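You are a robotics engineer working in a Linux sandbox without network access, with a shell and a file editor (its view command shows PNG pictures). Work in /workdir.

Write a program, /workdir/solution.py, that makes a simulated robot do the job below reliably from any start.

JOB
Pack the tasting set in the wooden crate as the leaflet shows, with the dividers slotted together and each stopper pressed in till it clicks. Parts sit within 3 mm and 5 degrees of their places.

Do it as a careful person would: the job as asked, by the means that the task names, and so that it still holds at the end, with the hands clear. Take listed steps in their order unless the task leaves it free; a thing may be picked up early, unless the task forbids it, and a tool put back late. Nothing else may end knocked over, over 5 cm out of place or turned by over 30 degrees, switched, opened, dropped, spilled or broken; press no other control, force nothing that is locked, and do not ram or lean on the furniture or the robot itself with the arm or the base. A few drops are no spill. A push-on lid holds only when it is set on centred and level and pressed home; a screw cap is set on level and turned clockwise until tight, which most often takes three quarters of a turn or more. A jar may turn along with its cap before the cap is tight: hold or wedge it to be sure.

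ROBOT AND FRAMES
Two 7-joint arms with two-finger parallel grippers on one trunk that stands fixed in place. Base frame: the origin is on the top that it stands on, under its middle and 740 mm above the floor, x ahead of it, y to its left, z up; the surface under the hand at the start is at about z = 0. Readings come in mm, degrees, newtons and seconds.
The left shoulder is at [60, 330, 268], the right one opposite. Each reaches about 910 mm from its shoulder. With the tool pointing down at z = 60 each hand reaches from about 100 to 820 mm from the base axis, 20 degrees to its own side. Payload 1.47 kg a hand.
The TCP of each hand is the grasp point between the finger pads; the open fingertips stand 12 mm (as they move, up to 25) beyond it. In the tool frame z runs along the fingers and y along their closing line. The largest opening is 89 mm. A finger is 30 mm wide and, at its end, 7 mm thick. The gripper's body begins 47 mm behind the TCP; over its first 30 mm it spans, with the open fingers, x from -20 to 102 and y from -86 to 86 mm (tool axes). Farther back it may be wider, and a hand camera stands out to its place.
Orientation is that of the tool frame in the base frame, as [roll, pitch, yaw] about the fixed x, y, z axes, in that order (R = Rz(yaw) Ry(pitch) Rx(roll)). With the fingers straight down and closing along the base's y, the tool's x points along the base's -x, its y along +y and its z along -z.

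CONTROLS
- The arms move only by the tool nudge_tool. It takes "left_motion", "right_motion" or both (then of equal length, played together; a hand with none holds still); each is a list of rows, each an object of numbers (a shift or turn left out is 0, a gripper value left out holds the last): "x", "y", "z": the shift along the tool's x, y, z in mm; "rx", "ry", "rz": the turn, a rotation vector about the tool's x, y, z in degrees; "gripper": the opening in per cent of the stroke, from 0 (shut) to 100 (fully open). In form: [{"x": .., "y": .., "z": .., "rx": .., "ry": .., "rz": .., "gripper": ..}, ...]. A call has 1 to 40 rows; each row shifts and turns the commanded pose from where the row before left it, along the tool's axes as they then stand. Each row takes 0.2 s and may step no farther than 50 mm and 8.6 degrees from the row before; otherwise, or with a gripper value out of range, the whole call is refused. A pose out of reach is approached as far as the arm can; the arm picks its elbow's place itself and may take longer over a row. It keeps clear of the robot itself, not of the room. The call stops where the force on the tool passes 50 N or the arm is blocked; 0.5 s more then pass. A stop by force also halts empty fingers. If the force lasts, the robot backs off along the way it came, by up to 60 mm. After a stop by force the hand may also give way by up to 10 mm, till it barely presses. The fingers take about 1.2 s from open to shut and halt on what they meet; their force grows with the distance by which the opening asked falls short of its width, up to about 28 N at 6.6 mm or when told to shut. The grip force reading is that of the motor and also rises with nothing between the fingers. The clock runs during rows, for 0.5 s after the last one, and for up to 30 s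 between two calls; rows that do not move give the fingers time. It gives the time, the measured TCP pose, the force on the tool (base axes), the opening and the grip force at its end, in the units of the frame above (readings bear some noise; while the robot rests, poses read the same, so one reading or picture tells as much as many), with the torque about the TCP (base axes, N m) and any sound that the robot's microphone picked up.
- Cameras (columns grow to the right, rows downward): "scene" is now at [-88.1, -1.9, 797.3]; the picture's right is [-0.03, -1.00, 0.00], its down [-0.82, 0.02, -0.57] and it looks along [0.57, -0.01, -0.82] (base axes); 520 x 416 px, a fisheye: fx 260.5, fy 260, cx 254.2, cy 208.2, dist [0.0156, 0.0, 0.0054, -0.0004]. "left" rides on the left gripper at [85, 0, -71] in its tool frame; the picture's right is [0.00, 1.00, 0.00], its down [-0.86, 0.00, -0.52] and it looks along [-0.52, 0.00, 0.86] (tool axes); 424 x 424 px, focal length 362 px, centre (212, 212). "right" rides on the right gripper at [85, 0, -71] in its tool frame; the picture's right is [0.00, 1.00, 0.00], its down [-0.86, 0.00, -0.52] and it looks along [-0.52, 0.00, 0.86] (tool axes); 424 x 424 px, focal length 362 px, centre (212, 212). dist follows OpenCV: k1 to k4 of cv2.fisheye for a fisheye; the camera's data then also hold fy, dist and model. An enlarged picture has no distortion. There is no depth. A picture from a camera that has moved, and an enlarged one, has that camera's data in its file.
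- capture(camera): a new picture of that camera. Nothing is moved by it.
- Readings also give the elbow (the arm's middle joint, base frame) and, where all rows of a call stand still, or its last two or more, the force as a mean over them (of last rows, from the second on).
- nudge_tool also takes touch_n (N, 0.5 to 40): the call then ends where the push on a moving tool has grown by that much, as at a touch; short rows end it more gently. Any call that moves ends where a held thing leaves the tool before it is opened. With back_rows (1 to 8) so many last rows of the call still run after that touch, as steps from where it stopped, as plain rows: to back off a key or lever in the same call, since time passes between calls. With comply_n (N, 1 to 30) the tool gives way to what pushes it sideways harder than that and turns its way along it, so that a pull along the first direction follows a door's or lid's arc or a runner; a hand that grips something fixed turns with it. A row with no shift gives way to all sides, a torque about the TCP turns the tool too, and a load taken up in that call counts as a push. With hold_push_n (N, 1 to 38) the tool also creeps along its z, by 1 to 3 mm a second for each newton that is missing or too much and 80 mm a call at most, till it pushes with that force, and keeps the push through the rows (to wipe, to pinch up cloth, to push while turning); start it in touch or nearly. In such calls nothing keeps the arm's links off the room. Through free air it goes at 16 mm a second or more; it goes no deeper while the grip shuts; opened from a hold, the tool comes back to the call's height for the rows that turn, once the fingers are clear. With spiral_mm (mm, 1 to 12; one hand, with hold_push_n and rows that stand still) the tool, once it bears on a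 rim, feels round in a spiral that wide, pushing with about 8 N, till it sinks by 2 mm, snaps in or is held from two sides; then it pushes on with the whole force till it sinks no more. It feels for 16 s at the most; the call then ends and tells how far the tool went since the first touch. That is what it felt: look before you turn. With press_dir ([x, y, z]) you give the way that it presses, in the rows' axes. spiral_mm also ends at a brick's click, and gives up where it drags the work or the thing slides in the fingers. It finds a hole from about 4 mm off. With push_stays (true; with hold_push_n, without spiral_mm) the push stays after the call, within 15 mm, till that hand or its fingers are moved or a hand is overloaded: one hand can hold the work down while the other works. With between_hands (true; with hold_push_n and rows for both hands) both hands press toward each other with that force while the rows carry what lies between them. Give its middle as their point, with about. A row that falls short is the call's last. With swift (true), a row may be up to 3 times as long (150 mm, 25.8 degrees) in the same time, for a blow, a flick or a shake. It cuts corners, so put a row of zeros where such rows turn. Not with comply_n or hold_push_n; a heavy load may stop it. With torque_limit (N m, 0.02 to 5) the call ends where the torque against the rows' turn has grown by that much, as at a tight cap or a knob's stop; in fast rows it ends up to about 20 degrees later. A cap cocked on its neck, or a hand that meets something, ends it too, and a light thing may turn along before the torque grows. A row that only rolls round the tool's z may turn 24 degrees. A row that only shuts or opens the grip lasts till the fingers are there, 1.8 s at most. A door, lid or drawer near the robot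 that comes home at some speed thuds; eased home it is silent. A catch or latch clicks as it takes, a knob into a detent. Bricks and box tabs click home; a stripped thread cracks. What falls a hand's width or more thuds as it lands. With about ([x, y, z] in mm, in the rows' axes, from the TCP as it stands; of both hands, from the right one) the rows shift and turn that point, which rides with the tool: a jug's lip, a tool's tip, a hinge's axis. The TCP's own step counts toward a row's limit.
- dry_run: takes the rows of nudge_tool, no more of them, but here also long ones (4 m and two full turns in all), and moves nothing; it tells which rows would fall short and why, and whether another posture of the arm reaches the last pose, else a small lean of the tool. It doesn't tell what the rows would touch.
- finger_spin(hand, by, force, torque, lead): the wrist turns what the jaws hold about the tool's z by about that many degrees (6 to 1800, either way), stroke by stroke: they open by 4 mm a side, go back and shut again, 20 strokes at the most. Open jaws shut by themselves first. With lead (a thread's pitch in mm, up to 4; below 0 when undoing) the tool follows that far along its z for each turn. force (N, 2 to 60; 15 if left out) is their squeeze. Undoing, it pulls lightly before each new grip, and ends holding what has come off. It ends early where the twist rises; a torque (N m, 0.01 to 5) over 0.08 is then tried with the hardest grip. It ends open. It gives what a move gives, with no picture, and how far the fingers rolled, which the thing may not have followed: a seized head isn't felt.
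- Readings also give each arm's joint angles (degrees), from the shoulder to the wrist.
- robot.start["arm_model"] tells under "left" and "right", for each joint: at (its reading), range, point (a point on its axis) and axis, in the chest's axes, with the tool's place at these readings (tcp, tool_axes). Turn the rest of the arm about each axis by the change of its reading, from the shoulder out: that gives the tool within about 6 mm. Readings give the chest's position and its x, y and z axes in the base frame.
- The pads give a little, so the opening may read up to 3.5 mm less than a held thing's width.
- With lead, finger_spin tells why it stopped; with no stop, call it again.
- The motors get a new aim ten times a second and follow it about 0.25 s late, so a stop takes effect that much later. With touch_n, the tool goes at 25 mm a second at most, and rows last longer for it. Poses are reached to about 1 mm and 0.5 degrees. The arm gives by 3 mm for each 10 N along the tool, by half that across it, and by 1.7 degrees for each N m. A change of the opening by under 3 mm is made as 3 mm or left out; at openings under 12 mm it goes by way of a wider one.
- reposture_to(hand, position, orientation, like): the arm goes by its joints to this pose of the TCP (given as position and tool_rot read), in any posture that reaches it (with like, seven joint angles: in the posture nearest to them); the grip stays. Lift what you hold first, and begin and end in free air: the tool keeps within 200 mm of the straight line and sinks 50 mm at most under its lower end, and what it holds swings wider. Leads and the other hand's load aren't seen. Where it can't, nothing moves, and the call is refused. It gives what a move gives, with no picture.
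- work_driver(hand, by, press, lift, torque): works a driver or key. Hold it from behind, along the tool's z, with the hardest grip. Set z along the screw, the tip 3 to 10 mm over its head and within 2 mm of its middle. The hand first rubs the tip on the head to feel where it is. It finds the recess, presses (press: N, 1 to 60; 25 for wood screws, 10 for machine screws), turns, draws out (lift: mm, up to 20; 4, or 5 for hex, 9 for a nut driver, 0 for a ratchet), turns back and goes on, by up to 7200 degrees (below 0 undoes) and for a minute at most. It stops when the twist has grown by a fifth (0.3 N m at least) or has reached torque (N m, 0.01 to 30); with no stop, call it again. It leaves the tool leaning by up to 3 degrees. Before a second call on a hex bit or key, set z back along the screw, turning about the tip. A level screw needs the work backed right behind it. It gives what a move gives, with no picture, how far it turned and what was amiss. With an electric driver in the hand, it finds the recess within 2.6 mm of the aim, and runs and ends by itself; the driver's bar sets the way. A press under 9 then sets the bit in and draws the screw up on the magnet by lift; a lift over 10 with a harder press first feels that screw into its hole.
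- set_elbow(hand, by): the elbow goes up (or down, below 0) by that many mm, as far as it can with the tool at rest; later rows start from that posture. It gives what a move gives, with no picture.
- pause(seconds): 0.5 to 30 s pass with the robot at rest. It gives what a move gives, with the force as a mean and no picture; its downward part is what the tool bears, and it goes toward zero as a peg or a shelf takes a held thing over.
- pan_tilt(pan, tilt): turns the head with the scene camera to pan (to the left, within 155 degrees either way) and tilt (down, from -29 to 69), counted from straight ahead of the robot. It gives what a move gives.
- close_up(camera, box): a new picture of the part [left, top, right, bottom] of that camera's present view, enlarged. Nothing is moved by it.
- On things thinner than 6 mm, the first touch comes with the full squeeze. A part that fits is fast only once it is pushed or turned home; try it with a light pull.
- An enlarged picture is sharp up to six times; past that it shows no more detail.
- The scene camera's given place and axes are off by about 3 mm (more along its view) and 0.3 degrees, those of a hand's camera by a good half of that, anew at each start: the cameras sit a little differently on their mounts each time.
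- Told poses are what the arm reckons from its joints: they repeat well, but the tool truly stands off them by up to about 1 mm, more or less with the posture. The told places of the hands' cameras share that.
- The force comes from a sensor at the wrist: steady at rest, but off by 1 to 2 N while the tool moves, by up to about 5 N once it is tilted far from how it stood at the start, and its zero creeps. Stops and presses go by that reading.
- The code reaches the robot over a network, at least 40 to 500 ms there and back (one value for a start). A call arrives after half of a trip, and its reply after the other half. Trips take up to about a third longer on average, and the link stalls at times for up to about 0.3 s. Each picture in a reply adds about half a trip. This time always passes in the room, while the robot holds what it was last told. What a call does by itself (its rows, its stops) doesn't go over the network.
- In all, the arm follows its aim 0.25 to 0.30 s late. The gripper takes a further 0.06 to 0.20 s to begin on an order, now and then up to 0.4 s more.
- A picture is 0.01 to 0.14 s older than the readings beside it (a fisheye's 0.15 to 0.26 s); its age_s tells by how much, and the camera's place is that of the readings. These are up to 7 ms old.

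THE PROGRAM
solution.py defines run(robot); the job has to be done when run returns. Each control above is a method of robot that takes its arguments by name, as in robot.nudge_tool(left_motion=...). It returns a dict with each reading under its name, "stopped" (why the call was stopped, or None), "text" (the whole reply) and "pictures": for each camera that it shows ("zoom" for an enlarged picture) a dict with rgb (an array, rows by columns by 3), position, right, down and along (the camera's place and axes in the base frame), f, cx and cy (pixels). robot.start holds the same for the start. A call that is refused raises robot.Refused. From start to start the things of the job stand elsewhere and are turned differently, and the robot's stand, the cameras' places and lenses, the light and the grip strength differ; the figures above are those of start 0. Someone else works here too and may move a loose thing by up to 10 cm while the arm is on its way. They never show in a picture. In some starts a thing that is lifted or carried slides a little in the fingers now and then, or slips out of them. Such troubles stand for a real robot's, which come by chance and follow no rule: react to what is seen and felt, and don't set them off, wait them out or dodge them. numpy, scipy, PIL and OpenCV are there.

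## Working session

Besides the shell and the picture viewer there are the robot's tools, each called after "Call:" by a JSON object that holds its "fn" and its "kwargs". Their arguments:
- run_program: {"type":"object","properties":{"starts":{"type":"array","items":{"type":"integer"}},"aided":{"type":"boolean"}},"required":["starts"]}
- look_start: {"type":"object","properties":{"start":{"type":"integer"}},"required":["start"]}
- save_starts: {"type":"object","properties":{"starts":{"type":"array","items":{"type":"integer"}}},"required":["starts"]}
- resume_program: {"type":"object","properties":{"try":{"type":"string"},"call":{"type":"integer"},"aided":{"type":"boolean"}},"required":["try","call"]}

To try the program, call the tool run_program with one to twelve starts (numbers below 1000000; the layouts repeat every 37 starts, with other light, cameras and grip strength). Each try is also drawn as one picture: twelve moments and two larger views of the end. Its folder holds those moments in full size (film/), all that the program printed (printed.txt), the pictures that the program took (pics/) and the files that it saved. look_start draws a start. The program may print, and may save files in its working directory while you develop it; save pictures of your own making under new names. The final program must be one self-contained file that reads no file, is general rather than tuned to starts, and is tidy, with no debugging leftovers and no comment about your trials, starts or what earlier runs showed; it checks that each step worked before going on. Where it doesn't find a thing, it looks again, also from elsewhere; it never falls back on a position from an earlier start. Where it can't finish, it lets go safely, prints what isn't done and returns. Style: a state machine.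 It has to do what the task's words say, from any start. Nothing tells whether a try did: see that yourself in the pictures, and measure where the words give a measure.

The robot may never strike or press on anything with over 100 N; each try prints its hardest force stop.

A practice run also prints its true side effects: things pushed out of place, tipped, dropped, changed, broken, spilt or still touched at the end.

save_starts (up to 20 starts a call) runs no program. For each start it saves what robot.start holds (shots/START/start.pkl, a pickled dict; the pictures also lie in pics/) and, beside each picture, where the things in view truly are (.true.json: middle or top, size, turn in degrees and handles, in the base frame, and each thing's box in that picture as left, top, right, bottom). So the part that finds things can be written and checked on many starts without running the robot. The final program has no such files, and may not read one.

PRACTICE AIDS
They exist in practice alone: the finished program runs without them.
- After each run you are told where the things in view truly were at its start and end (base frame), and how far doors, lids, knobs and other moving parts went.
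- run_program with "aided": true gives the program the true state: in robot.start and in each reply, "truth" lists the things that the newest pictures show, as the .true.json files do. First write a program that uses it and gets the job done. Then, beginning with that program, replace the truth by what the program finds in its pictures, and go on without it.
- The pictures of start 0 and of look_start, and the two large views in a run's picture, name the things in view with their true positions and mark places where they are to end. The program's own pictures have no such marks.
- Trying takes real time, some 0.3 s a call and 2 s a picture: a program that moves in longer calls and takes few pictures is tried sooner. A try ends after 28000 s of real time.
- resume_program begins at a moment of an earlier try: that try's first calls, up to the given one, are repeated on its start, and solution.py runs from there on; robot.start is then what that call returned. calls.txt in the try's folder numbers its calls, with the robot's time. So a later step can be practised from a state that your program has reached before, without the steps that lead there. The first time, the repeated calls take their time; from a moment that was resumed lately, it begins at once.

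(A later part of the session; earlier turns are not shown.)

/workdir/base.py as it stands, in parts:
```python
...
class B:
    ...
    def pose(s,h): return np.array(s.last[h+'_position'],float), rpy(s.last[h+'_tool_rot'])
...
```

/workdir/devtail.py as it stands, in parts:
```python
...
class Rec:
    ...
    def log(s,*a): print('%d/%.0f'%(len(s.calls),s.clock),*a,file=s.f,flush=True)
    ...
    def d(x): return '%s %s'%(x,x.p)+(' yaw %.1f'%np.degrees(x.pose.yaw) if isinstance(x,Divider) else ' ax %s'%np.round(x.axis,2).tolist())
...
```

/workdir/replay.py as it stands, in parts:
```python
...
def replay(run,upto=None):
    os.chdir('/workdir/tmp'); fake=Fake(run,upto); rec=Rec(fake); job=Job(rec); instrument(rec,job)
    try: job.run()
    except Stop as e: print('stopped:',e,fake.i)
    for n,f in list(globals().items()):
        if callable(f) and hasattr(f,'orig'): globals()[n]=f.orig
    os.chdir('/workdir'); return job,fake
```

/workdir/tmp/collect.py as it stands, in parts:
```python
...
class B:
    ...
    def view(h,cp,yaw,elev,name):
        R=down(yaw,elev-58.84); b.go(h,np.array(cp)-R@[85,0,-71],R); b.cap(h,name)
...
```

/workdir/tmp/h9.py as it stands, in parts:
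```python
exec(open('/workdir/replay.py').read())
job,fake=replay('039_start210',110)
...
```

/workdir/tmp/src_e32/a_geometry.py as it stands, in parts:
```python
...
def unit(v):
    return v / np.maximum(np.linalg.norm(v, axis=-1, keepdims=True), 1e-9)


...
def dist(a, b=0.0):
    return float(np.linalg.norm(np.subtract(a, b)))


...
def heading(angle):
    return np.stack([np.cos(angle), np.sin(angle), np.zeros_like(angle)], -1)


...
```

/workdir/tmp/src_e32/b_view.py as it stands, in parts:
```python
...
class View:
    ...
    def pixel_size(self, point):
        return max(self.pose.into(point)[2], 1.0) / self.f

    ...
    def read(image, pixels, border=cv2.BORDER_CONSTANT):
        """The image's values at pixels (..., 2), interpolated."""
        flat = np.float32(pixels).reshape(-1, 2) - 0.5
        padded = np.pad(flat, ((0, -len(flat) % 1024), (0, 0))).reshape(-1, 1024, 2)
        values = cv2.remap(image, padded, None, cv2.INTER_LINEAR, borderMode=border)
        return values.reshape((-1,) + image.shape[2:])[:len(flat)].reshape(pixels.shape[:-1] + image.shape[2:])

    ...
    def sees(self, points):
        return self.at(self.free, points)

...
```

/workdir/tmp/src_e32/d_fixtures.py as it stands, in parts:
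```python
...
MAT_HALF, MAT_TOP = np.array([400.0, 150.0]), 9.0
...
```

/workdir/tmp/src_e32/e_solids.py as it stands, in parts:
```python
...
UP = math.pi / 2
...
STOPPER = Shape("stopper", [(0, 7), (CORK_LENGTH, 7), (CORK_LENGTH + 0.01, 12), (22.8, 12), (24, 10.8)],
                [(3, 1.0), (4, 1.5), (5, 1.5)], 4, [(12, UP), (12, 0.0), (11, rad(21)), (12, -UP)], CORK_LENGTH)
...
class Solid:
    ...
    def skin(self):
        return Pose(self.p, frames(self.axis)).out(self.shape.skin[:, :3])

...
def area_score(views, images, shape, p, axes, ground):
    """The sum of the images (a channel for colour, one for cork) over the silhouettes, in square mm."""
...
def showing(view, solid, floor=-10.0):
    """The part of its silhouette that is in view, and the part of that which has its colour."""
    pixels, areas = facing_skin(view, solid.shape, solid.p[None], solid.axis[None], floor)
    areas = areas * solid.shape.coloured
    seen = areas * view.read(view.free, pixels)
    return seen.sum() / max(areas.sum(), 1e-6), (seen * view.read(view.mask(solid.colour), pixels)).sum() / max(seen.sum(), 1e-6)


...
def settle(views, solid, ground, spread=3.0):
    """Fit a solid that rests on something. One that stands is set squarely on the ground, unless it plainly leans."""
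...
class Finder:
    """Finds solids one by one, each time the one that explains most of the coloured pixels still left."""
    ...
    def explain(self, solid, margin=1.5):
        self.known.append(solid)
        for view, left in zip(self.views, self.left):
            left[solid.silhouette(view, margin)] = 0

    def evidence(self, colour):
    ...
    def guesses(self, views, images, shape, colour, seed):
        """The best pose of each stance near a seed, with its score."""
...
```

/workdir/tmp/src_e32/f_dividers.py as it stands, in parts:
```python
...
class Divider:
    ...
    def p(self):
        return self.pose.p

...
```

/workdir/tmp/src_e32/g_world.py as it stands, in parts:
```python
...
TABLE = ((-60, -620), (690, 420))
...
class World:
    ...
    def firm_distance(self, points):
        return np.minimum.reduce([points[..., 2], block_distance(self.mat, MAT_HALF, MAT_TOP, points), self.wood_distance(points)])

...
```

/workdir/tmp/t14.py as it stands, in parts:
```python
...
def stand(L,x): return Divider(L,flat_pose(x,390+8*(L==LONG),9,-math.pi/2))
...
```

View /workdir/tmp/m.png

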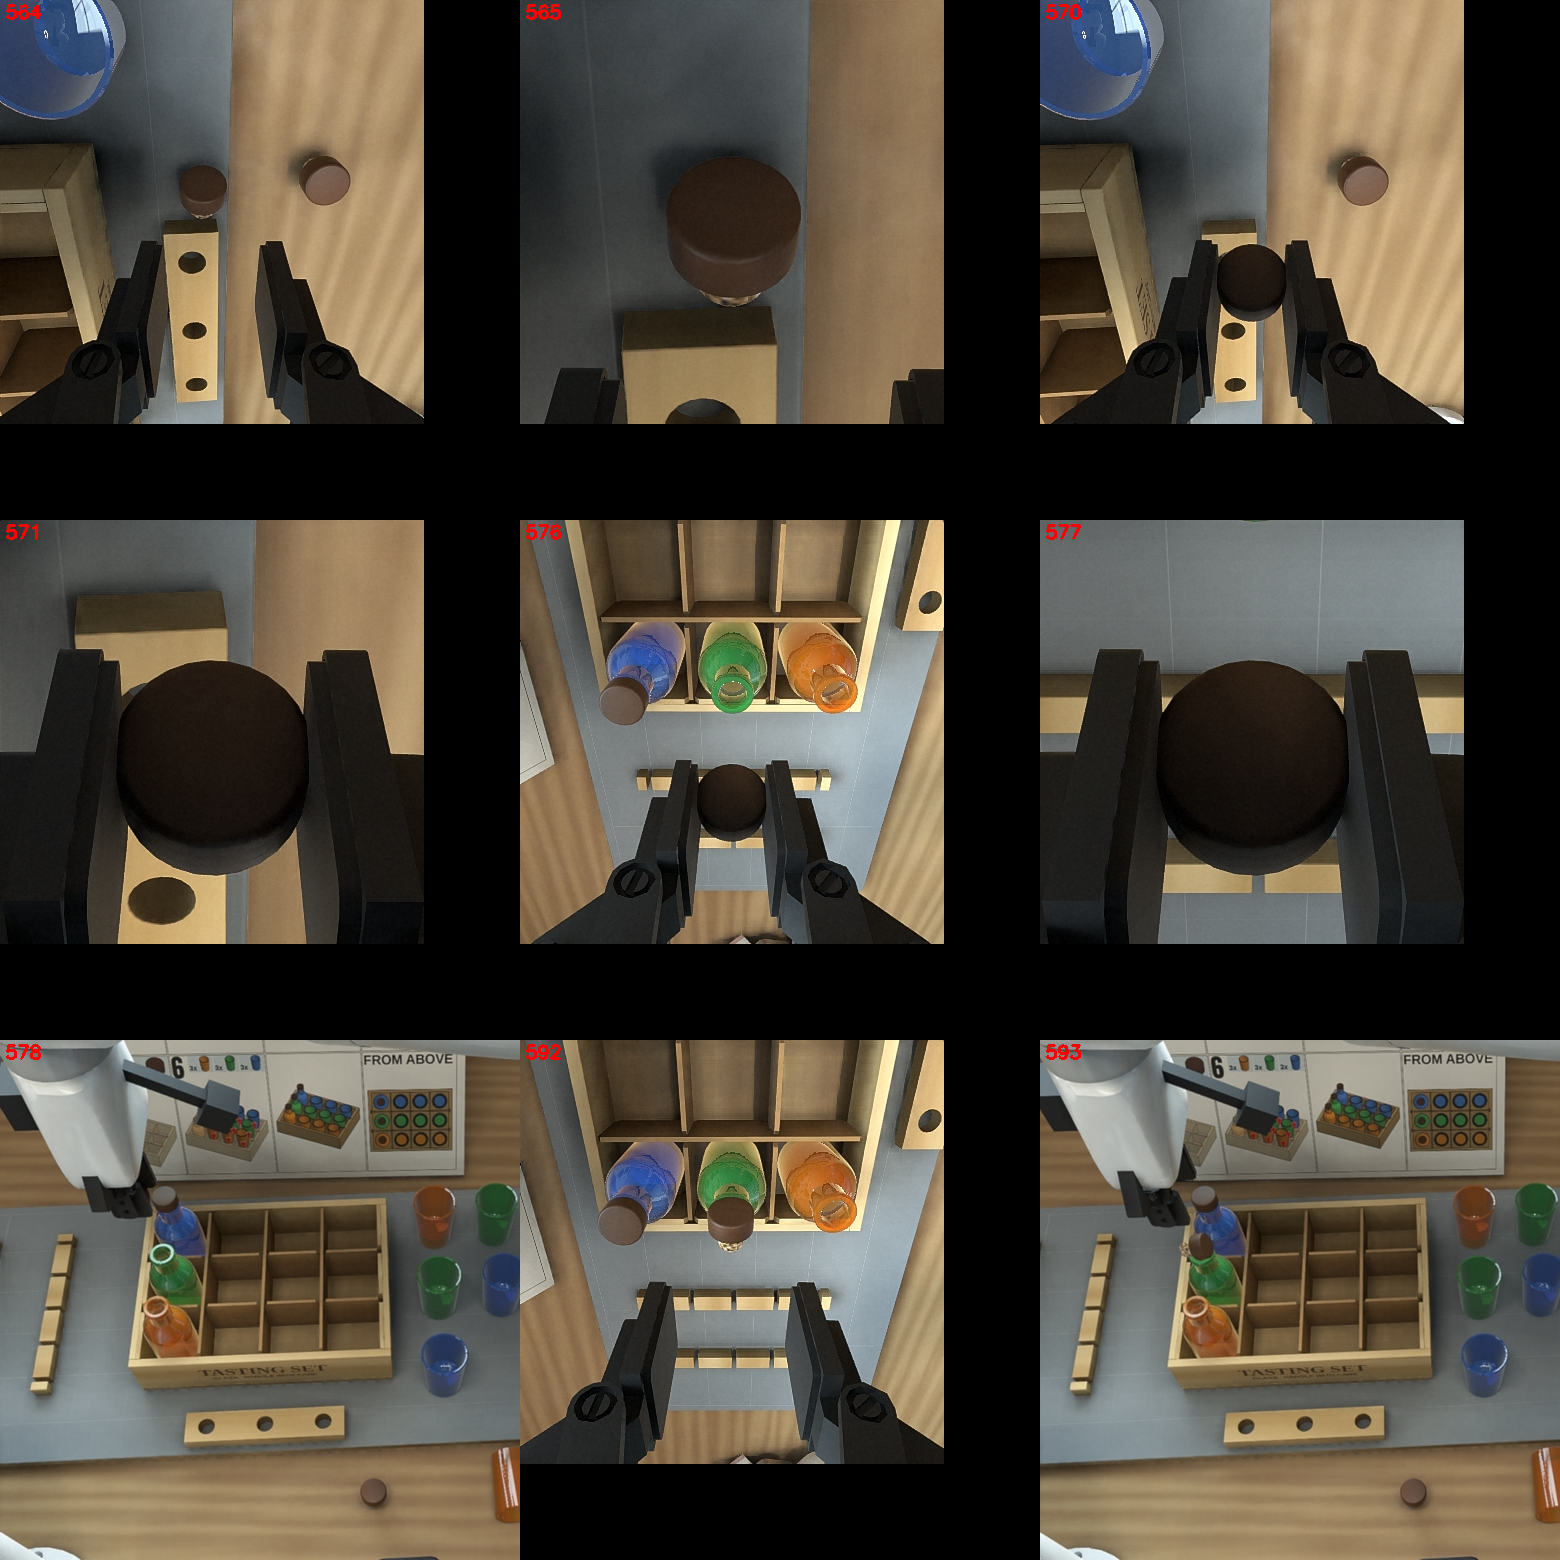

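```bash
cd /workdir; sed -n 1,334p src/e_solids.py
```

```text
# ---------------------------------------------------------------- glasses, bottles and stoppers

class Shape:
    """A solid of revolution. Heights count from its middle; its outline runs from the foot to the top."""

    def __init__(self, name, outline, rings, spacing, stances, cork=0.0, rim=0.0):
        self.name, self.stances = name, stances      # the middle's height and the axis's rise as it may rest
        self.rim = rim                               # the width of the rim round its mouth
        outline = np.array(outline, float)
        self.half = outline[-1, 0] / 2
        self.outline = outline - [self.half, 0]
        self.radius, self.coloured_from = outline[:, 1].max(), cork - self.half - 0.1
        closed = np.vstack([(-self.half, 0), self.outline, (self.half, 0)])
        faces = unit(np.diff(closed, axis=0) * [1, -1])[:, ::-1]     # outward normals, as (axial, radial)
        bands = [(a + (b - a) * (i + 0.5) / n, face, dist(a, b) / n) for a, b, face in zip(closed, closed[1:], faces)
                 for n in [max(1, round(dist(a, b) / spacing))] for i in range(n)]
        skin = [(*self.ring(h, r, angle), *self.ring(*face, angle), 2 * math.pi * r * width / count)
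                for k, ((h, r), face, width) in enumerate(bands) for count in [max(3, round(6.3 * r / spacing))]
                for angle in 2 * math.pi * (np.arange(count) + k / 2) / count]
        self.skin = np.array(skin)                   # point, normal, area
        self.coloured = self.skin[:, 2] > self.coloured_from
        self.flanks = np.array([(a + (b - a) * t).tolist() + [*face, dist(a, b) / n]
                                for a, b, face in zip(closed, closed[1:], faces) if face[1] > 0.5
                                for n in [max(1, round(2 * dist(a, b) / spacing))] for t in (np.arange(n) + 0.5) / n])
        self.corners = [(*closed[i], faces[i - 1], faces[i], weight) for i, weight in rings]

    @staticmethod
    def ring(height, radius, angle):
        return radius * math.cos(angle), radius * math.sin(angle), height

    def radius_at(self, height):
        return np.interp(height, *self.outline.T)

    def distance(self, height, radius):
        """Roughly how far points lie outside it."""
        side = radius - self.radius_at(height)
        for h, r in self.outline:
            side = np.minimum(side, np.hypot(radius - r, height - h))
        end = np.abs(height) - self.half
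        return np.hypot(side.clip(0), end.clip(0)) + np.maximum(side, end).clip(None, 0)


UP = math.pi / 2
CORK_LENGTH = 13.0
GOOD_FIT = 0.45      # the edge score of a solid that is surely there
SEEN_FIT = 0.34      # and of one that is seen where it was expected
GLASS = Shape("glass", [(0, 18), (60, 22)], [(1, 0.6), (2, 1.5)], 10, [(30, UP), (20, rad(3.8)), (30, -UP)], rim=1.9)
BOTTLE = Shape("bottle", [(0, 22), (56, 22), (65, 18.5), (75, 10), (90, 10), (90.5, 11.5), (95, 11.5)],
               [(1, 0.7), (7, 2.0)], 11, [(47.5, UP), (22, 0.0)], rim=3.4)
STOPPER = Shape("stopper", [(0, 7), (CORK_LENGTH, 7), (CORK_LENGTH + 0.01, 12), (22.8, 12), (24, 10.8)],
                [(3, 1.0), (4, 1.5), (5, 1.5)], 4, [(12, UP), (12, 0.0), (11, rad(21)), (12, -UP)], CORK_LENGTH)


def frames(axes):
    """Rotation matrices whose z axes are these."""
    x = unit(np.cross(axes, [0.61, 0.79, 0.03]))
    return np.stack([x, np.cross(axes, x), axes], -1)


@dataclass(eq=False)
class Solid:
    shape: Shape
    colour: str
    p: np.ndarray        # its middle
    axis: np.ndarray     # from its foot to its top
    fit: float = 0.0     # how well it lay on the edges in the pictures

    def __str__(self):
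        return self.shape.name if self.shape is STOPPER else f"{self.colour} {self.shape.name}"

    def moved(self, pose):
        return replace(self, p=pose.out(self.p), axis=pose.R @ self.axis)

    def along(self, height):
        return self.p + np.multiply.outer(height, self.axis)

    def skin(self):
        return Pose(self.p, frames(self.axis)).out(self.shape.skin[:, :3])

    def frames(self, reference):
        """The frames in which it looks the same; the first has its y axis level, or along the reference."""
        side = unit(np.cross(Z, self.axis)) if abs(self.axis[2]) < 0.9 else unit(reference - (reference @ self.axis) * self.axis)
        return np.column_stack([np.cross(side, self.axis), side, self.axis]) @ about_z(np.radians(np.arange(0, 360, 15)))

    def distance(self, points):
        height = (points - self.p) @ self.axis
        return self.shape.distance(height, np.linalg.norm(points - self.along(height), axis=-1))

    @property
    def tilt(self):
        return math.acos(np.clip(self.axis[2], -1, 1))

    @property
    def lowest(self):
        h, r = self.shape.outline.T
        return float((self.p[2] + h * self.axis[2] - r * math.sin(self.tilt)).min())

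    def silhouette(self, view, grow=0.0):
        """Its outline's filling, as a picture."""
        image = np.zeros(view.free.shape, np.uint8)
        frame, around = Pose(self.p, frames(self.axis)), heading(np.linspace(0, 2 * math.pi, 20))
        rings = [view.project(frame.out((r + grow) * around + h * (1 + grow / self.shape.half) * Z))
                 for h, r in self.shape.outline]
        if view.pose.into(self.p)[2] > 50:
            for pair in zip(rings, rings[1:]):
                cv2.fillConvexPoly(image, cv2.convexHull(np.vstack(pair).clip(-3000, 3000).astype(np.int32)), 1)
        return image > 0


def hidden_below(ground, p):
    """For solids with their middles at these places: the height below which the crate hides them."""
    return np.where(ground(p) == FLOOR, RIM, -10.0)


def facing_skin(view, shape, p, axes, floor):
    """For a batch of poses: pixels of the skin, and how much of the silhouette each one stands for."""
    R = frames(axes)
    towards = unit(view.pose.p - p)[:, None] @ R
    points = shape.skin[:, :3] @ R.swapaxes(-1, -2) + p[:, None]
    areas = shape.skin[:, 6] * dot(shape.skin[:, 3:6], towards).clip(0) * (points[..., 2] > np.reshape(floor, (-1, 1)))
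    for step in (3, 8, 14) if shape is STOPPER else ():
        x, y, z = np.moveaxis(shape.skin[:, :3] + step * towards, -1, 0)
        areas *= (np.abs(z) > shape.half) | (np.hypot(x, y) > shape.radius_at(z) - 0.1)
    return view.project(points), areas


def outline_edges(eye, shape, p, axes, whole_rim=False):
    """For a batch of poses: points, outward normals and lengths of the edges that show from the eye."""
    offset = eye - p
    height = dot(offset, axes)[:, None]
    near = unit(offset - height * axes + 1e-6)
    away = dot(offset, near)[:, None]
    side = np.cross(axes, near)

    def place(h, radial, cos, sin):
        return h[..., None] * axes[:, None] + radial[..., None] * (cos[..., None] * near[:, None] + sin[..., None] * side[:, None])
    parts = []
    h, r, axial, radial, length = shape.flanks.T
    cos = (r - (height - h) * axial / radial) / np.maximum(away, 1e-6)
    length = length * ramp(np.abs(cos), 1, 0.8) * (away / np.hypot(away, height)) ** (4 if shape is GLASS else 2)
    length = length * (h > shape.coloured_from)
    cos = cos.clip(-1, 1)
    for sin in (np.sqrt(1 - cos ** 2), -np.sqrt(1 - cos ** 2)):
        parts.append((place(h, r, cos, sin), place(axial, radial, cos, sin), length))
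    angle = np.linspace(0, 2 * math.pi, 24, endpoint=False)[None]
    cos, sin = np.cos(angle), np.sin(angle)
    for h, r, below, above, weight in shape.corners:
        front = [ramp((axial * (height - h) + radial * (away * cos - r)) / np.hypot(away, height), -0.05, 0.05)
                 for axial, radial in (below, above)]
        point = place(np.array(h), np.array(r), cos, sin)
        normal = unit(np.cross(place(np.array(0.0), np.array(1.0), -sin, cos), offset[:, None] - point))
        normal *= np.sign(dot(normal, place(*np.array(below + above), cos, sin)))[..., None]
        parts.append((point, normal, weight * r * 0.26 * np.abs(front[0] - front[1])))
        if shape.rim and h > 0:
            outward = normal * np.sign(dot(normal, place(np.array(0.0), np.array(1.0), cos, sin)))[..., None]
            steep = weight * r * 0.26 * ramp(height / np.hypot(away, height), *((0.35, 0.7) if whole_rim else (0.75, 0.95)))
            parts.append((point, outward, steep * front[0] * front[1]))
            if whole_rim:
                parts.append((place(np.array(h), np.array(r - shape.rim), cos, sin), -outward, 0.6 * steep * np.ones_like(cos)))
    points, normals, lengths = (np.concatenate(part, 1) for part in zip(*parts))
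    return points + p[:, None], normals, lengths


def edge_score(views, solid, p, axes, mm, floor, plain):
    """How well outlines at these poses lie on edges, above the floor; close views count most.

    Edges of the solid's colour tell what it is. Plain edges of any colour, which make up that part of the score, tell
    more exactly where it is: glass is clear at its edges, and it glints.
    """
    total = weight = 1e-6
    for view in views:
        points, normals, lengths = outline_edges(view.pose.p, solid.shape, p, axes, floor > 0)
        blur, reach = reach_for(view, solid.p, mm)
        lengths = lengths * (points[..., 2] > floor) / max(view.pixel_size(solid.p), 0.3)
        step = view.steps(view.colour(blur), points, normals, reach)
        total = total + (lengths * (plain * strength(step) + (1 - plain) * soft(step @ TINTS[solid.colour], 0.15))).sum(1)
        weight = weight + lengths[0] @ (0.2 + 0.8 * view.sees(points[0]))
    return total / weight


def area_score(views, images, shape, p, axes, ground):
    """The sum of the images (a channel for colour, one for cork) over the silhouettes, in square mm."""
    total, floor = 0, hidden_below(ground, p)
    for view, image in zip(views, images):
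        pixels, areas = facing_skin(view, shape, p, axes, floor)
        values = view.read(image, pixels)
        values = np.where(shape.coloured, values[..., 0], values[..., 1])
        clear = 1 if shape is STOPPER else 1.5 * areas / shape.skin[:, 6]      # glass seen at a slant shows no colour
        total = total + (areas * np.where(values < 0, clear * values, values)).sum(1)
    return total


def showing(view, solid, floor=-10.0):
    """The part of its silhouette that is in view, and the part of that which has its colour."""
    pixels, areas = facing_skin(view, solid.shape, solid.p[None], solid.axis[None], floor)
    areas = areas * solid.shape.coloured
    seen = areas * view.read(view.free, pixels)
    return seen.sum() / max(areas.sum(), 1e-6), (seen * view.read(view.mask(solid.colour), pixels)).sum() / max(seen.sum(), 1e-6)


def fit_solid(views, solid, shift, swing, sizes=(2.0, 0.7), floor=-10.0, pivot=None, samples=20):
    """Fit a solid to its edges. It may shift by about each row of shift and swing by about each row of swing."""
    views = [view for view in views if showing(view, solid, floor)[0] > 0.25]
    shift, swing = np.reshape(shift, (-1, 3)), np.reshape(swing, (-1, 3))
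    pivot = solid.p if pivot is None else pivot

    def poses(rows):
        R = turn(rows[:, len(shift):] @ swing)
        return pivot + R @ (solid.p - pivot) + rows[:, :len(shift)] @ shift, R @ solid.axis
    if not views:
        return solid, 0.0
    row = np.zeros(len(shift) + len(swing))
    for k, mm in enumerate(sizes):
        def score(rows):
            return edge_score(views, solid, *poses(rows), mm, floor, 0.85 if mm < 1.6 else 0.5) - 0.004 * (rows ** 2).sum(1)
        row, _ = maximise(score, row, np.full(len(row), 0.4 ** k), 4 + len(row) // 2, (20 if k else samples) + 8 * len(row))
    p, axis = poses(row[None])
    coloured, plain = (edge_score(views, solid, p, axis, sizes[-1], floor, part)[0] for part in (0.4, 0.85))
    on_wood = floor > 0 or solid.colour == "orange"      # there, colour tells little
    return replace(solid, p=p[0], axis=axis[0]), float(max(coloured, on_wood * (plain - 0.12)))


def settle(views, solid, ground, spread=3.0):
    """Fit a solid that rests on something. One that stands is set squarely on the ground, unless it plainly leans."""
    square, square_value, floor = None, -1.0, hidden_below(ground, solid.p)
    if abs(solid.axis[2]) > math.cos(rad(7)):
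        square, _ = fit_solid(views, solid, spread * np.eye(3)[:2], [], (2.0,), floor)
        square = replace(square, p=np.append(square.p[:2], ground(square.p[None])[0] + solid.shape.half),
                         axis=np.sign(solid.axis[2]) * Z)
        square, square_value = fit_solid(views, square, 1.5 * np.eye(3)[:2], [], (1.2, 0.7), floor)
        feet = square.p + 1.5 * solid.shape.radius * heading(np.arange(8) * math.pi / 4)
        if np.ptp(ground(feet)) < 1 and square_value > GOOD_FIT:
            return square, square_value
    free, value = fit_solid(views, solid, spread * np.diag([1, 1, 0.7]), rad(7) * frames(solid.axis).T[:2], floor=floor)
    if square and dist(free.p, square.p) < 2.5 and free.axis @ square.axis > math.cos(rad(6)):
        return square, max(value, square_value)
    return (square, square_value) if square_value > 0.87 * value else (free, value)


def track(views, solid, ground):
    """Fit a solid that rests as before, but may have shifted and turned a little."""
    swing = [rad(6) * Z] if abs(solid.axis[2]) < 0.99 else []
    return fit_solid(views, solid, 3 * np.eye(3)[:2], swing, (3.0, 1.5, 0.7), hidden_below(ground, solid.p))


def resting(rows, stance, ground):
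    """Middles and axes for rows of x, y and yaw."""
    height, rise = stance
    return (np.column_stack([rows[:, :2], ground(rows, rise == UP) + height]),
            math.cos(rise) * heading(rows[:, 2]) + math.sin(rise) * Z)


class Finder:
    """Finds solids one by one, each time the one that explains most of the coloured pixels still left."""

    def __init__(self, views, ground, region):
        self.views, self.ground, self.region = views, ground, region
        self.left = [view.free.copy() for view in views]
        self.known = []

    def explain(self, solid, margin=1.5):
        self.known.append(solid)
        for view, left in zip(self.views, self.left):
            left[solid.silhouette(view, margin)] = 0

    def evidence(self, colour):
        images = []
        for view, left in zip(self.views, self.left):
            own = view.mask(colour)
            other = sum(view.mask(name) for name in COLOURS if name != colour) + 0.6 * view.mask("yellow")
            other = other.clip(0, 1) * (colour in COLOURS)
            cork = (view.mask("cork") - 0.35) * (1 - own) - own if colour == "brown" else own
            images.append(left[..., None] * np.dstack([own - 0.7 * (1 - own) * (1 - other), cork]))
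        return images

    def seeds(self, images, shape):
        """The places where most views agree on the colour."""
        step = shape.radius / 4
        low, high = self.region
        grid = np.stack(np.meshgrid(np.arange(low[0], high[0], step), np.arange(low[1], high[1], step), [0.0]), -1)[:, :, 0]
        grid[..., 2] = self.ground(grid.reshape(-1, 3)).reshape(grid.shape[:2]) + shape.radius + 2
        doubt = 0.15 if shape is STOPPER else 0.7
        votes = sum(view.at(image, grid)[..., 0].clip(-doubt) for view, image in zip(self.views, images))
        votes = cv2.GaussianBlur(votes, (0, 0), 2)
        peaks = (votes == cv2.dilate(votes, np.ones((9, 9)))) & (votes > 0.1)
        return grid[peaks][np.argsort(-votes[peaks])]

    def guesses(self, views, images, shape, colour, seed):
        """The best pose of each stance near a seed, with its score."""
        found = []
        for stance in shape.stances:
            def score(rows):
                return area_score(views, images, shape, *resting(rows, stance, self.ground), self.ground)
            lying = abs(stance[1]) < UP
            starts = np.array([(*seed[:2], yaw) for yaw in np.arange(16 if lying else 1) * math.pi / 8])
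            start = starts[score(starts).argmax()]
            for flip in (0, math.pi) if lying else (0,):
                row, value = maximise(score, start + [0, 0, flip], [0.3 * shape.half] * 2 + [0.25], 5, 30)
                p, axis = resting(row[None], stance, self.ground)
                if all(other.distance(p)[0] > 0.5 * shape.radius for other in self.known):
                    found.append((value, Solid(shape, colour, p[0], axis[0])))
        return found

    def next(self, shapes, colour):
        """The best solid of each of these shapes, at the best place of this colour."""
        evidence = self.evidence(colour)
        for seed in self.seeds(evidence, shapes[0])[:4]:
            near = seed + 30 * heading(np.arange(4) * UP)
            chosen = [i for i, view in enumerate(self.views) if view.sees(near).any() or view.sees(seed[None]).any()]
            views, images = [self.views[i] for i in chosen], [evidence[i] for i in chosen]
            options = [option for shape in shapes for option in self.guesses(views, images, shape, colour, seed)]
            options.sort(key=lambda option: -option[0])
            top, fits = options[0][0] if options else 0.0, []
            for rank, (area, guess) in enumerate(options):
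                first_of_shape = all(other.shape is not guess.shape for _, other in options[:rank])
                if (rank < 4 or first_of_shape) and area > 0.6 * max(top, guess.shape.radius ** 2):
                    solid, solid.fit = settle(views, guess, self.ground)
                    area = area_score(views, images, solid.shape, solid.p[None], solid.axis[None], self.ground)[0]
                    fits.append((solid.fit + area / top - 0.15 * (solid.shape is GLASS and solid.axis[2] < -0.5), solid))
            if fits:
                return {solid.shape: solid for _, solid in sorted(fits, key=lambda fit: fit[0])}
        return {}

    def find(self, shapes, colour):
        """Solids of one colour, at most one for each of the shapes; which is which is decided for all of them together."""
        def likeness(solid):
            return 0.13 + solid.fit / 2 if solid.shape is GLASS else solid.fit      # a glass's outline fits a bottle too
        places = []
        while len(places) < len(shapes) and (fits := self.next(list(dict.fromkeys(shapes)), colour)):
            self.explain(max(fits.values(), key=likeness))
            places.append(fits)
        choices = ([fits[shape] for fits, shape in zip(places, order) if shape in fits] for order in permutations(shapes))
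        return max(choices, key=lambda solids: sum(map(likeness, solids)))
```

```bash
cd /workdir; cat src/g_world.py; python3 - <<'E'
import glob,re,collections
a=[];b=[]
for f in sorted(glob.glob('runs/03[0-9]*/log.txt')+glob.glob('runs/04*/log.txt')):
    st=None
    for l in open(f):
        m=re.search(r'STATE (\w+)',l)
        if m: st=m.group(1)
        m=re.search(r' lower (-?[\d.]+)',l)
        if m and st=='seat_stopper': a.append((float(m.group(1)),f[5:17]))
        if m and st=='press_stopper': b.append((float(m.group(1)),f[5:17]))
for x in (a,b):
    print(sorted(collections.Counter(round(v) for v,_ in x).items()))
    print([y for y in x if y[0]>3.5])
E
```

```text
# ---------------------------------------------------------------- the table as a whole

def place(shape, colour, column):
    """Where a solid is to end, in the crate's frame."""
    x, y = (column - 1.5) * PITCH, (COLOURS.index(colour) - 1) * PITCH
    return Solid(shape, colour, np.array([x, y, CRATE_FLOOR + shape.half]), Z)


def stopper_on(bottle, pressed=False):
    """A stopper in the bottle's mouth; it stands a little proud till it is pressed in."""
    return Solid(STOPPER, "brown", bottle.along(BOTTLE.half + STOPPER.half - CORK_LENGTH + (not pressed)), bottle.axis)


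BOTTLE_PLACES = [place(BOTTLE, colour, 0) for colour in COLOURS]
GLASS_PLACES = [place(GLASS, colour, column) for colour in COLOURS for column in (1, 2, 3)]
TABLE = ((-60, -620), (690, 420))
WALL_X = 700.0
AMPLE = 15.0        # more room than this makes no difference


def block_distance(pose, half, height, points):
    return box_distance(pose.into(points), np.append(half, height))


def rod_distance(a, b, radius, points):
    a, b = np.array(a, float), np.array(b, float)
    part = ((points - a) @ (b - a) / dist(a, b) ** 2).clip(0, 1)
    return np.linalg.norm(points - a - part[..., None] * (b - a), axis=-1) - radius


def post_distance(x, y, radius, height, points):
    side, top = np.hypot(points[..., 0] - x, points[..., 1] - y) - radius, points[..., 2] - height
    return np.hypot(side.clip(0), top.clip(0)) + np.maximum(side, top).clip(None, 0)


def find_cloth(views):
    """Points that fill the yellow cloth: those that no view shows as anything else."""
    grid = np.stack(np.meshgrid(np.arange(0, 700, 6.0), np.arange(-760, -150, 6.0), np.arange(3, 64, 6.0)), -1).reshape(-1, 3)
    yellow = other = 0
    for view in views:
        cloth = cv2.morphologyEx(view.mask("yellow"), cv2.MORPH_CLOSE, np.ones((9, 9)))
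        glass = sum(view.mask(name) for name in COLOURS)
        yellow = yellow + view.at(cloth * view.free, grid)
        other = other + view.at((1 - cloth - glass).clip(0) * view.free, grid)
    return grid[(yellow > 1.5) & (other < 0.5)]


class World:
    """What is known of the things on the table."""

    def __init__(self):
        self.mat = self.crate = self.stand = self.rack = self.leaflet = flat_pose(5000, 0, 0, 0)    # not seen yet
        self.cloth = None
        self.other_arm = None                       # as balls, while both arms are over the table
        self.dividers, self.loose = [], []          # dividers and solids still to be packed
        self.seated = []                            # the filled ones of DIVIDER_SEATS
        self.packed = {}                            # place: the solid in it, in the crate's frame
        self.corked, self.pressed = set(), set()    # places of bottles

    def contents(self):
        solids = {place: solid.moved(self.crate) for place, solid in self.packed.items()}
        return [*solids.values()] + [stopper_on(solids[place]) for place in solids if place in self.corked]

    def unseen(self):
        """The shapes and colours of the solids that are neither packed nor known to lie about."""
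        wanted = Counter([(place.shape, place.colour) for place in BOTTLE_PLACES + GLASS_PLACES if place not in self.packed]
                         + [(STOPPER, "brown")] * (len(BOTTLE_PLACES) - len(self.corked)))
        return wanted - Counter((solid.shape, solid.colour) for solid in self.loose)

    def free_seats(self):
        return [seat for seat in DIVIDER_SEATS if seat not in self.seated]

    def missing_lengths(self):
        """Of the dividers that are neither seated nor known to stand or lie about."""
        return [*(Counter(seat.length for seat in self.free_seats()) - Counter(other.length for other in self.dividers)).elements()]

    def hide_known_edges(self, views, but=None):
        """Hide in views what might pass for part of a fallen divider: other dividers, and the crate's rim and grid."""
        (a, b), (c, d) = CRATE_INSIDE - 2, CRATE_HALF + 2
        rim = [box_points(xs, ys, (CRATE_HEIGHT, CRATE_HEIGHT), 300) for side in (1, -1)
               for xs, ys in (((side * a, side * c), (-d, d)), ((-c, c), (side * b, side * d)))]
        skins = [seat.skin(3.0) for seat in self.seated]
        grid = [skin[edge] for skin in skins for edge in (skin[:, 2] > CRATE_HEIGHT - 5, skin[:, 2] < CRATE_FLOOR)]
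        grid += [seat.pose.out(box_points((x - 5, x + 5), (-2, 2), (20, DIVIDER_HEIGHT), 300))
                 for seat in self.seated if seat.length == LONG for x in (-PITCH, 0, PITCH)]
        hulls = [*map(self.crate.out, rim + grid)] + [other.skin(4.0 * other.fallen) for other in self.dividers if other is not but]
        for view, hull in product(views, hulls):
            view.hide(hull)
        return views

    def places_for(self, solid):
        """The free places for a solid, the nearest first; a stopper's are those of the open bottles."""
        if solid.shape is STOPPER:
            return [place for place in reversed(BOTTLE_PLACES) if place in self.packed and place not in self.corked]
        free = [place for place in BOTTLE_PLACES + GLASS_PLACES
                if place not in self.packed and (place.shape, place.colour) == (solid.shape, solid.colour)]
        return sorted(free, key=lambda place: dist(self.crate.out(place.p), solid.p) > PITCH / 2)

    def ground(self, points, upright=True):
        """The height of what a thing would rest on at these places; only upright ones go into holes and cells."""
        flat = points * [1, 1, 0]

        def on(pose, half):
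            return (np.abs(pose.into(flat)[..., :2]) < half).all(-1)
        in_hole = np.linalg.norm(flat[..., None, :2] - stand_holes(self.stand)[:, :2], axis=-1).min(-1) < 13
        return np.select([in_hole & upright, on(self.stand, STAND_HALF), on(self.crate, CRATE_INSIDE), on(self.mat, MAT_HALF)],
                         [MAT_TOP + STAND_HEIGHT - CORK_LENGTH + 1, MAT_TOP + STAND_HEIGHT, FLOOR if upright else RIM - 1, MAT_TOP], 0.0)

    def wood_distance(self, points):
        """From the crate and the stand. Once its cells are complete, the crate counts as a block."""
        crate = block_distance(self.crate, CRATE_HALF, CRATE_HEIGHT, points)
        if self.free_seats() and (inside := crate < AMPLE).any():
            local = self.crate.into(points[inside])
            hollow = box_distance(local - (CRATE_FLOOR + 100) * Z, np.append(CRATE_INSIDE, 100))
            crate[inside] = np.minimum.reduce([np.maximum(crate[inside], -hollow)] + [seat.distance(local) for seat in self.seated])
        return np.minimum(crate, block_distance(self.stand, STAND_HALF, STAND_HEIGHT, points))

    def rack_distance(self, points):
        return box_distance(np.abs(self.rack.into(points)) - RAIL_OFFSET * X, np.append(RAIL_HALF, RAIL_HEIGHT))

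    def firm_distance(self, points):
        return np.minimum.reduce([points[..., 2], block_distance(self.mat, MAT_HALF, MAT_TOP, points), self.wood_distance(points)])

    def support_distance(self, points):
        """From all that a fallen divider may rest on."""
        return np.minimum.reduce([self.firm_distance(points), self.rack_distance(points)] + [other.distance(points) for other in self.dividers])

    def room(self, centres, radii, without=None, enough=AMPLE):
        """How far balls are from everything but the table, the mat, the crate and the stand."""
        x, y, z = np.moveaxis(self.leaflet.into(centres), -1, 0)
        leaflet = np.maximum.reduce([np.abs(x) - LEAFLET_HALF_WIDTH - 3, z * LEAFLET_UP[1] - y * LEAFLET_UP[2] - 3,
                                     y - 190, z - LEAFLET_LENGTH * LEAFLET_UP[2] - 5])
        room = np.minimum.reduce(
            [leaflet, WALL_X - centres[..., 0], self.rack_distance(centres),
             post_distance(0, 0, 53, 57, centres), box_distance(centres - [0, 0, 104], np.array([80, 30, 12])),
             rod_distance((-20, 0, 60), (-130, 0, 750), 33, centres)]
            + [post_distance(*shoulder(hand)[:2], *size, centres) for hand in SIDE for size in ((68, 18), (64, 330))]) - radii
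        if self.other_arm is not None:
            for *centre, radius in self.other_arm:
                room = np.minimum(room, np.linalg.norm(centres - centre, axis=-1) - radii - radius)
        radii = np.broadcast_to(radii, room.shape)
        low = centres[..., 2] - radii < 130 + enough
        points, sizes, nearest = centres[low], radii[low], room[low]
        for thing in self.dividers + self.loose + self.contents():
            if without is None or dist(thing.p[:2], without.p[:2]) > 8:
                near = np.linalg.norm(points - thing.p, axis=-1) - sizes < enough + (125 if isinstance(thing, Divider) else 55)
                if near.any():
                    nearest[near] = np.minimum(nearest[near], thing.distance(points[near]) - sizes[near])
        if self.cloth is not None:
            near = box_distance(points - (self.cloth.mins + self.cloth.maxes) / 2, (self.cloth.maxes - self.cloth.mins) / 2) - sizes < enough
            nearest[near] = np.minimum(nearest[near], self.cloth.query(points[near])[0] - sizes[near])
        room[low] = nearest
        return room.clip(None, enough)

    def clearance(self, centres, radii, without=None):
        """The least room of each set of balls. Flat, firm things are known well, so less room is needed there."""
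        return np.minimum(4 * (self.firm_distance(centres) - radii - 1.2), self.room(centres, radii, without)).min(-1)

    def spots(self, without, count, shun=None):
        """Free, level places on which a thing can be set down, away from the one to shun."""
        grid = np.stack(np.meshgrid(np.arange(140, 620, 15.0), np.arange(-520, 420, 15.0), [0.0]), -1).reshape(-1, 3)
        grid[:, 2] = self.ground(grid)
        around = np.vstack([radius * heading(np.arange(24) * math.pi / 12) for radius in (25, 50)])
        level = np.ptp(self.ground(grid[:, None] + around), axis=1) < 1
        room = np.minimum(self.room(grid + 15 * Z, 0.0, without, 100.0), self.wood_distance(grid))
        merit = np.where(level & (room > 45), room - 0.1 * np.linalg.norm(grid - [330, -200, 0], axis=1), -np.inf)
        if shun is not None:
            merit[np.linalg.norm(grid - shun.p, axis=1) < 200] = -np.inf
        spots = []
        while len(spots) < count and merit.max() > -np.inf:
            spots.append(grid[merit.argmax()])
            merit[np.linalg.norm(grid - spots[-1], axis=1) < 100] = -np.inf
        return spots

    def skyline(self):
        """A height that no loose thing reaches, wherever someone may have put it."""
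        return max([RIM] + [MAT_TOP + 2 * solid.shape.half for solid in self.loose]) + 8
[(0, 32), (1, 42), (2, 29), (3, 5), (4, 2), (5, 1), (6, 1), (10, 6), (12, 3), (13, 3), (14, 1)]
[(10.3, '035_start95/'), (10.3, '035_start95/'), (10.3, '035_start95/'), (10.1, '035_start95/'), (10.2, '035_start95/'), (10.3, '035_start95/'), (4.8, '037_start142'), (3.6, '037_start146'), (4.0, '038_start167'), (12.5, '039_start176'), (13.1, '039_start176'), (12.9, '039_start176'), (12.1, '039_start176'), (13.6, '039_start176'), (12.9, '039_start176'), (12.4, '040_start189'), (5.7, '040_start190')]
[(-8, 1), (0, 3), (1, 23), (2, 83), (3, 1), (12, 7), (13, 1)]
[(12.6, '040_start190'), (12.5, '040_start190'), (12.1, '040_start190'), (12.2, '040_start190'), (12.4, '040_start190'), (12.2, '040_start190'), (12.3, '040_start190'), (12.2, '040_start190')]
```

```bash
cd /workdir; cat > tmp/r190.py <<'E'
exec(open('replay.py').read())
np.set_printoptions(precision=2,suppress=True,linewidth=200)
job,fake=replay('040_start190',92)
w=job.world; views=job.views
print(len(views), w.mat.p, np.degrees(w.mat.yaw), w.stand.p, MAT_HALF)
good=Solid(STOPPER,'brown',np.array([221.2,37.4,19.5]),unit(np.array([0.01,-0.92,0.39])))
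print('good',[ (s.p,s.axis,v) for s,v in [settle(views,good,w.ground)]])
f=Finder(views,w.ground,TABLE)
for s in w.loose:
    if s.shape is not STOPPER or dist(s.p,good.p)>20: f.explain(s)
ev=f.evidence('brown')
seeds=f.seeds(ev,STOPPER); print(seeds[:4])
seed=seeds[0]
near = seed + 30 * heading(np.arange(4) * UP)
chosen = [i for i, view in enumerate(views) if view.sees(near).any() or view.sees(seed[None]).any()]
vs,im=[views[i] for i in chosen],[ev[i] for i in chosen]
for area,g in sorted(f.guesses(vs,im,STOPPER,'brown',seed),key=lambda o:-o[0]):
    s,v=settle(vs,g,w.ground)
    print(round(area),g.p,g.axis,'->',s.p,s.axis,round(v,2),round(area_score(vs,im,STOPPER,s.p[None],s.axis[None],w.ground)[0]), 'low',round(s.lowest,1), 'firm', round(w.firm_distance(s.skin()).min(),1))
s,v=settle(vs,good,w.ground); print(s.p,s.axis,v,area_score(vs,im,STOPPER,s.p[None],s.axis[None],w.ground)[0],w.firm_distance(s.skin()).min())
for v in vs: print(v.pose.p, round(v.pixel_size(good.p),2), np.round(showing(v,good),2))
E
python3 tmp/r190.py 2>&1 | tail -40
```

```text
stopped: end 92
17 [356.55 131.17   0.  ] -89.98352083164333 [228.49 131.31   9.  ] [400. 150.]
good [(array([220.22,  36.17,  19.3 ]), array([-0.01, -0.89,  0.45]), 0.4962805144313713)]
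[[ 219.   31.   23.]
 [  -9.  310.   14.]
 [  -6. -308.   14.]
 [  -9.  340.   14.]]
1973 [221.62  31.26  21.  ] [ 0. -0.  1.] -> [219.97  31.43  15.29] [0.07 0.03 1.  ] 0.35 2513 low 2.8 firm -6.1
1842 [226.12  36.16  20.  ] [-0.75 -0.55  0.36] -> [222.88  37.08  16.56] [-0.63 -0.73  0.27] 0.33 1919 low 5.3 firm -3.0
1548 [217.9   26.44  20.  ] [0.46 0.81 0.36] -> [216.71  26.22  16.7 ] [0.37 0.92 0.1 ] 0.31 1228 low 4.9 firm -3.8
1305 [227.47  35.87  21.  ] [-0.95 -0.3   0.  ] -> [223.77  36.12  17.3 ] [-0.9  -0.43 -0.07] 0.28 1181 low 4.6 firm -4.2
1142 [210.86  36.56  21.  ] [ 0.98 -0.18  0.  ] -> [211.52  34.66  16.25] [ 0.98 -0.16  0.13] 0.32 1430 low 4.5 firm -4.1
-262 [221.73  43.09  21.  ] [ 0.  0. -1.] -> [219.58  34.02  21.  ] [ 0.  0. -1.] 0.33 -1135 low 9.0 firm 0.0
[220.22  36.17  19.3 ] [-0.01 -0.89  0.45] 0.4962805144313713 2976.7843606623146 -0.13169819346803635
[539.67 -20.78 433.37] 1.36 [1.   0.92]
[328.89 130.1  433.59] 1.17 [1.   0.97]
[ 329.79 -130.02  433.44] 1.17 [1.   0.99]
[-91.99  -5.1  784.73] 1.48 [1.   0.99]
[-91.99  -5.1  784.73] 1.45 [1.   0.99]
[331.92  94.51 238.13] 0.19 [0.52 0.95]
[ 14.86 151.7  237.89] 0.24 [0.85 0.91]
[ 123.7  -152.87  237.96] 0.23 [0. 0.]
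[ 253.65 -146.72  245.16] 0.23 [1.   0.43]
[365.05 156.37 245.46] 0.23 [1.   0.91]
[ 45.57 101.73 245.13] 0.23 [1.   0.92]
```

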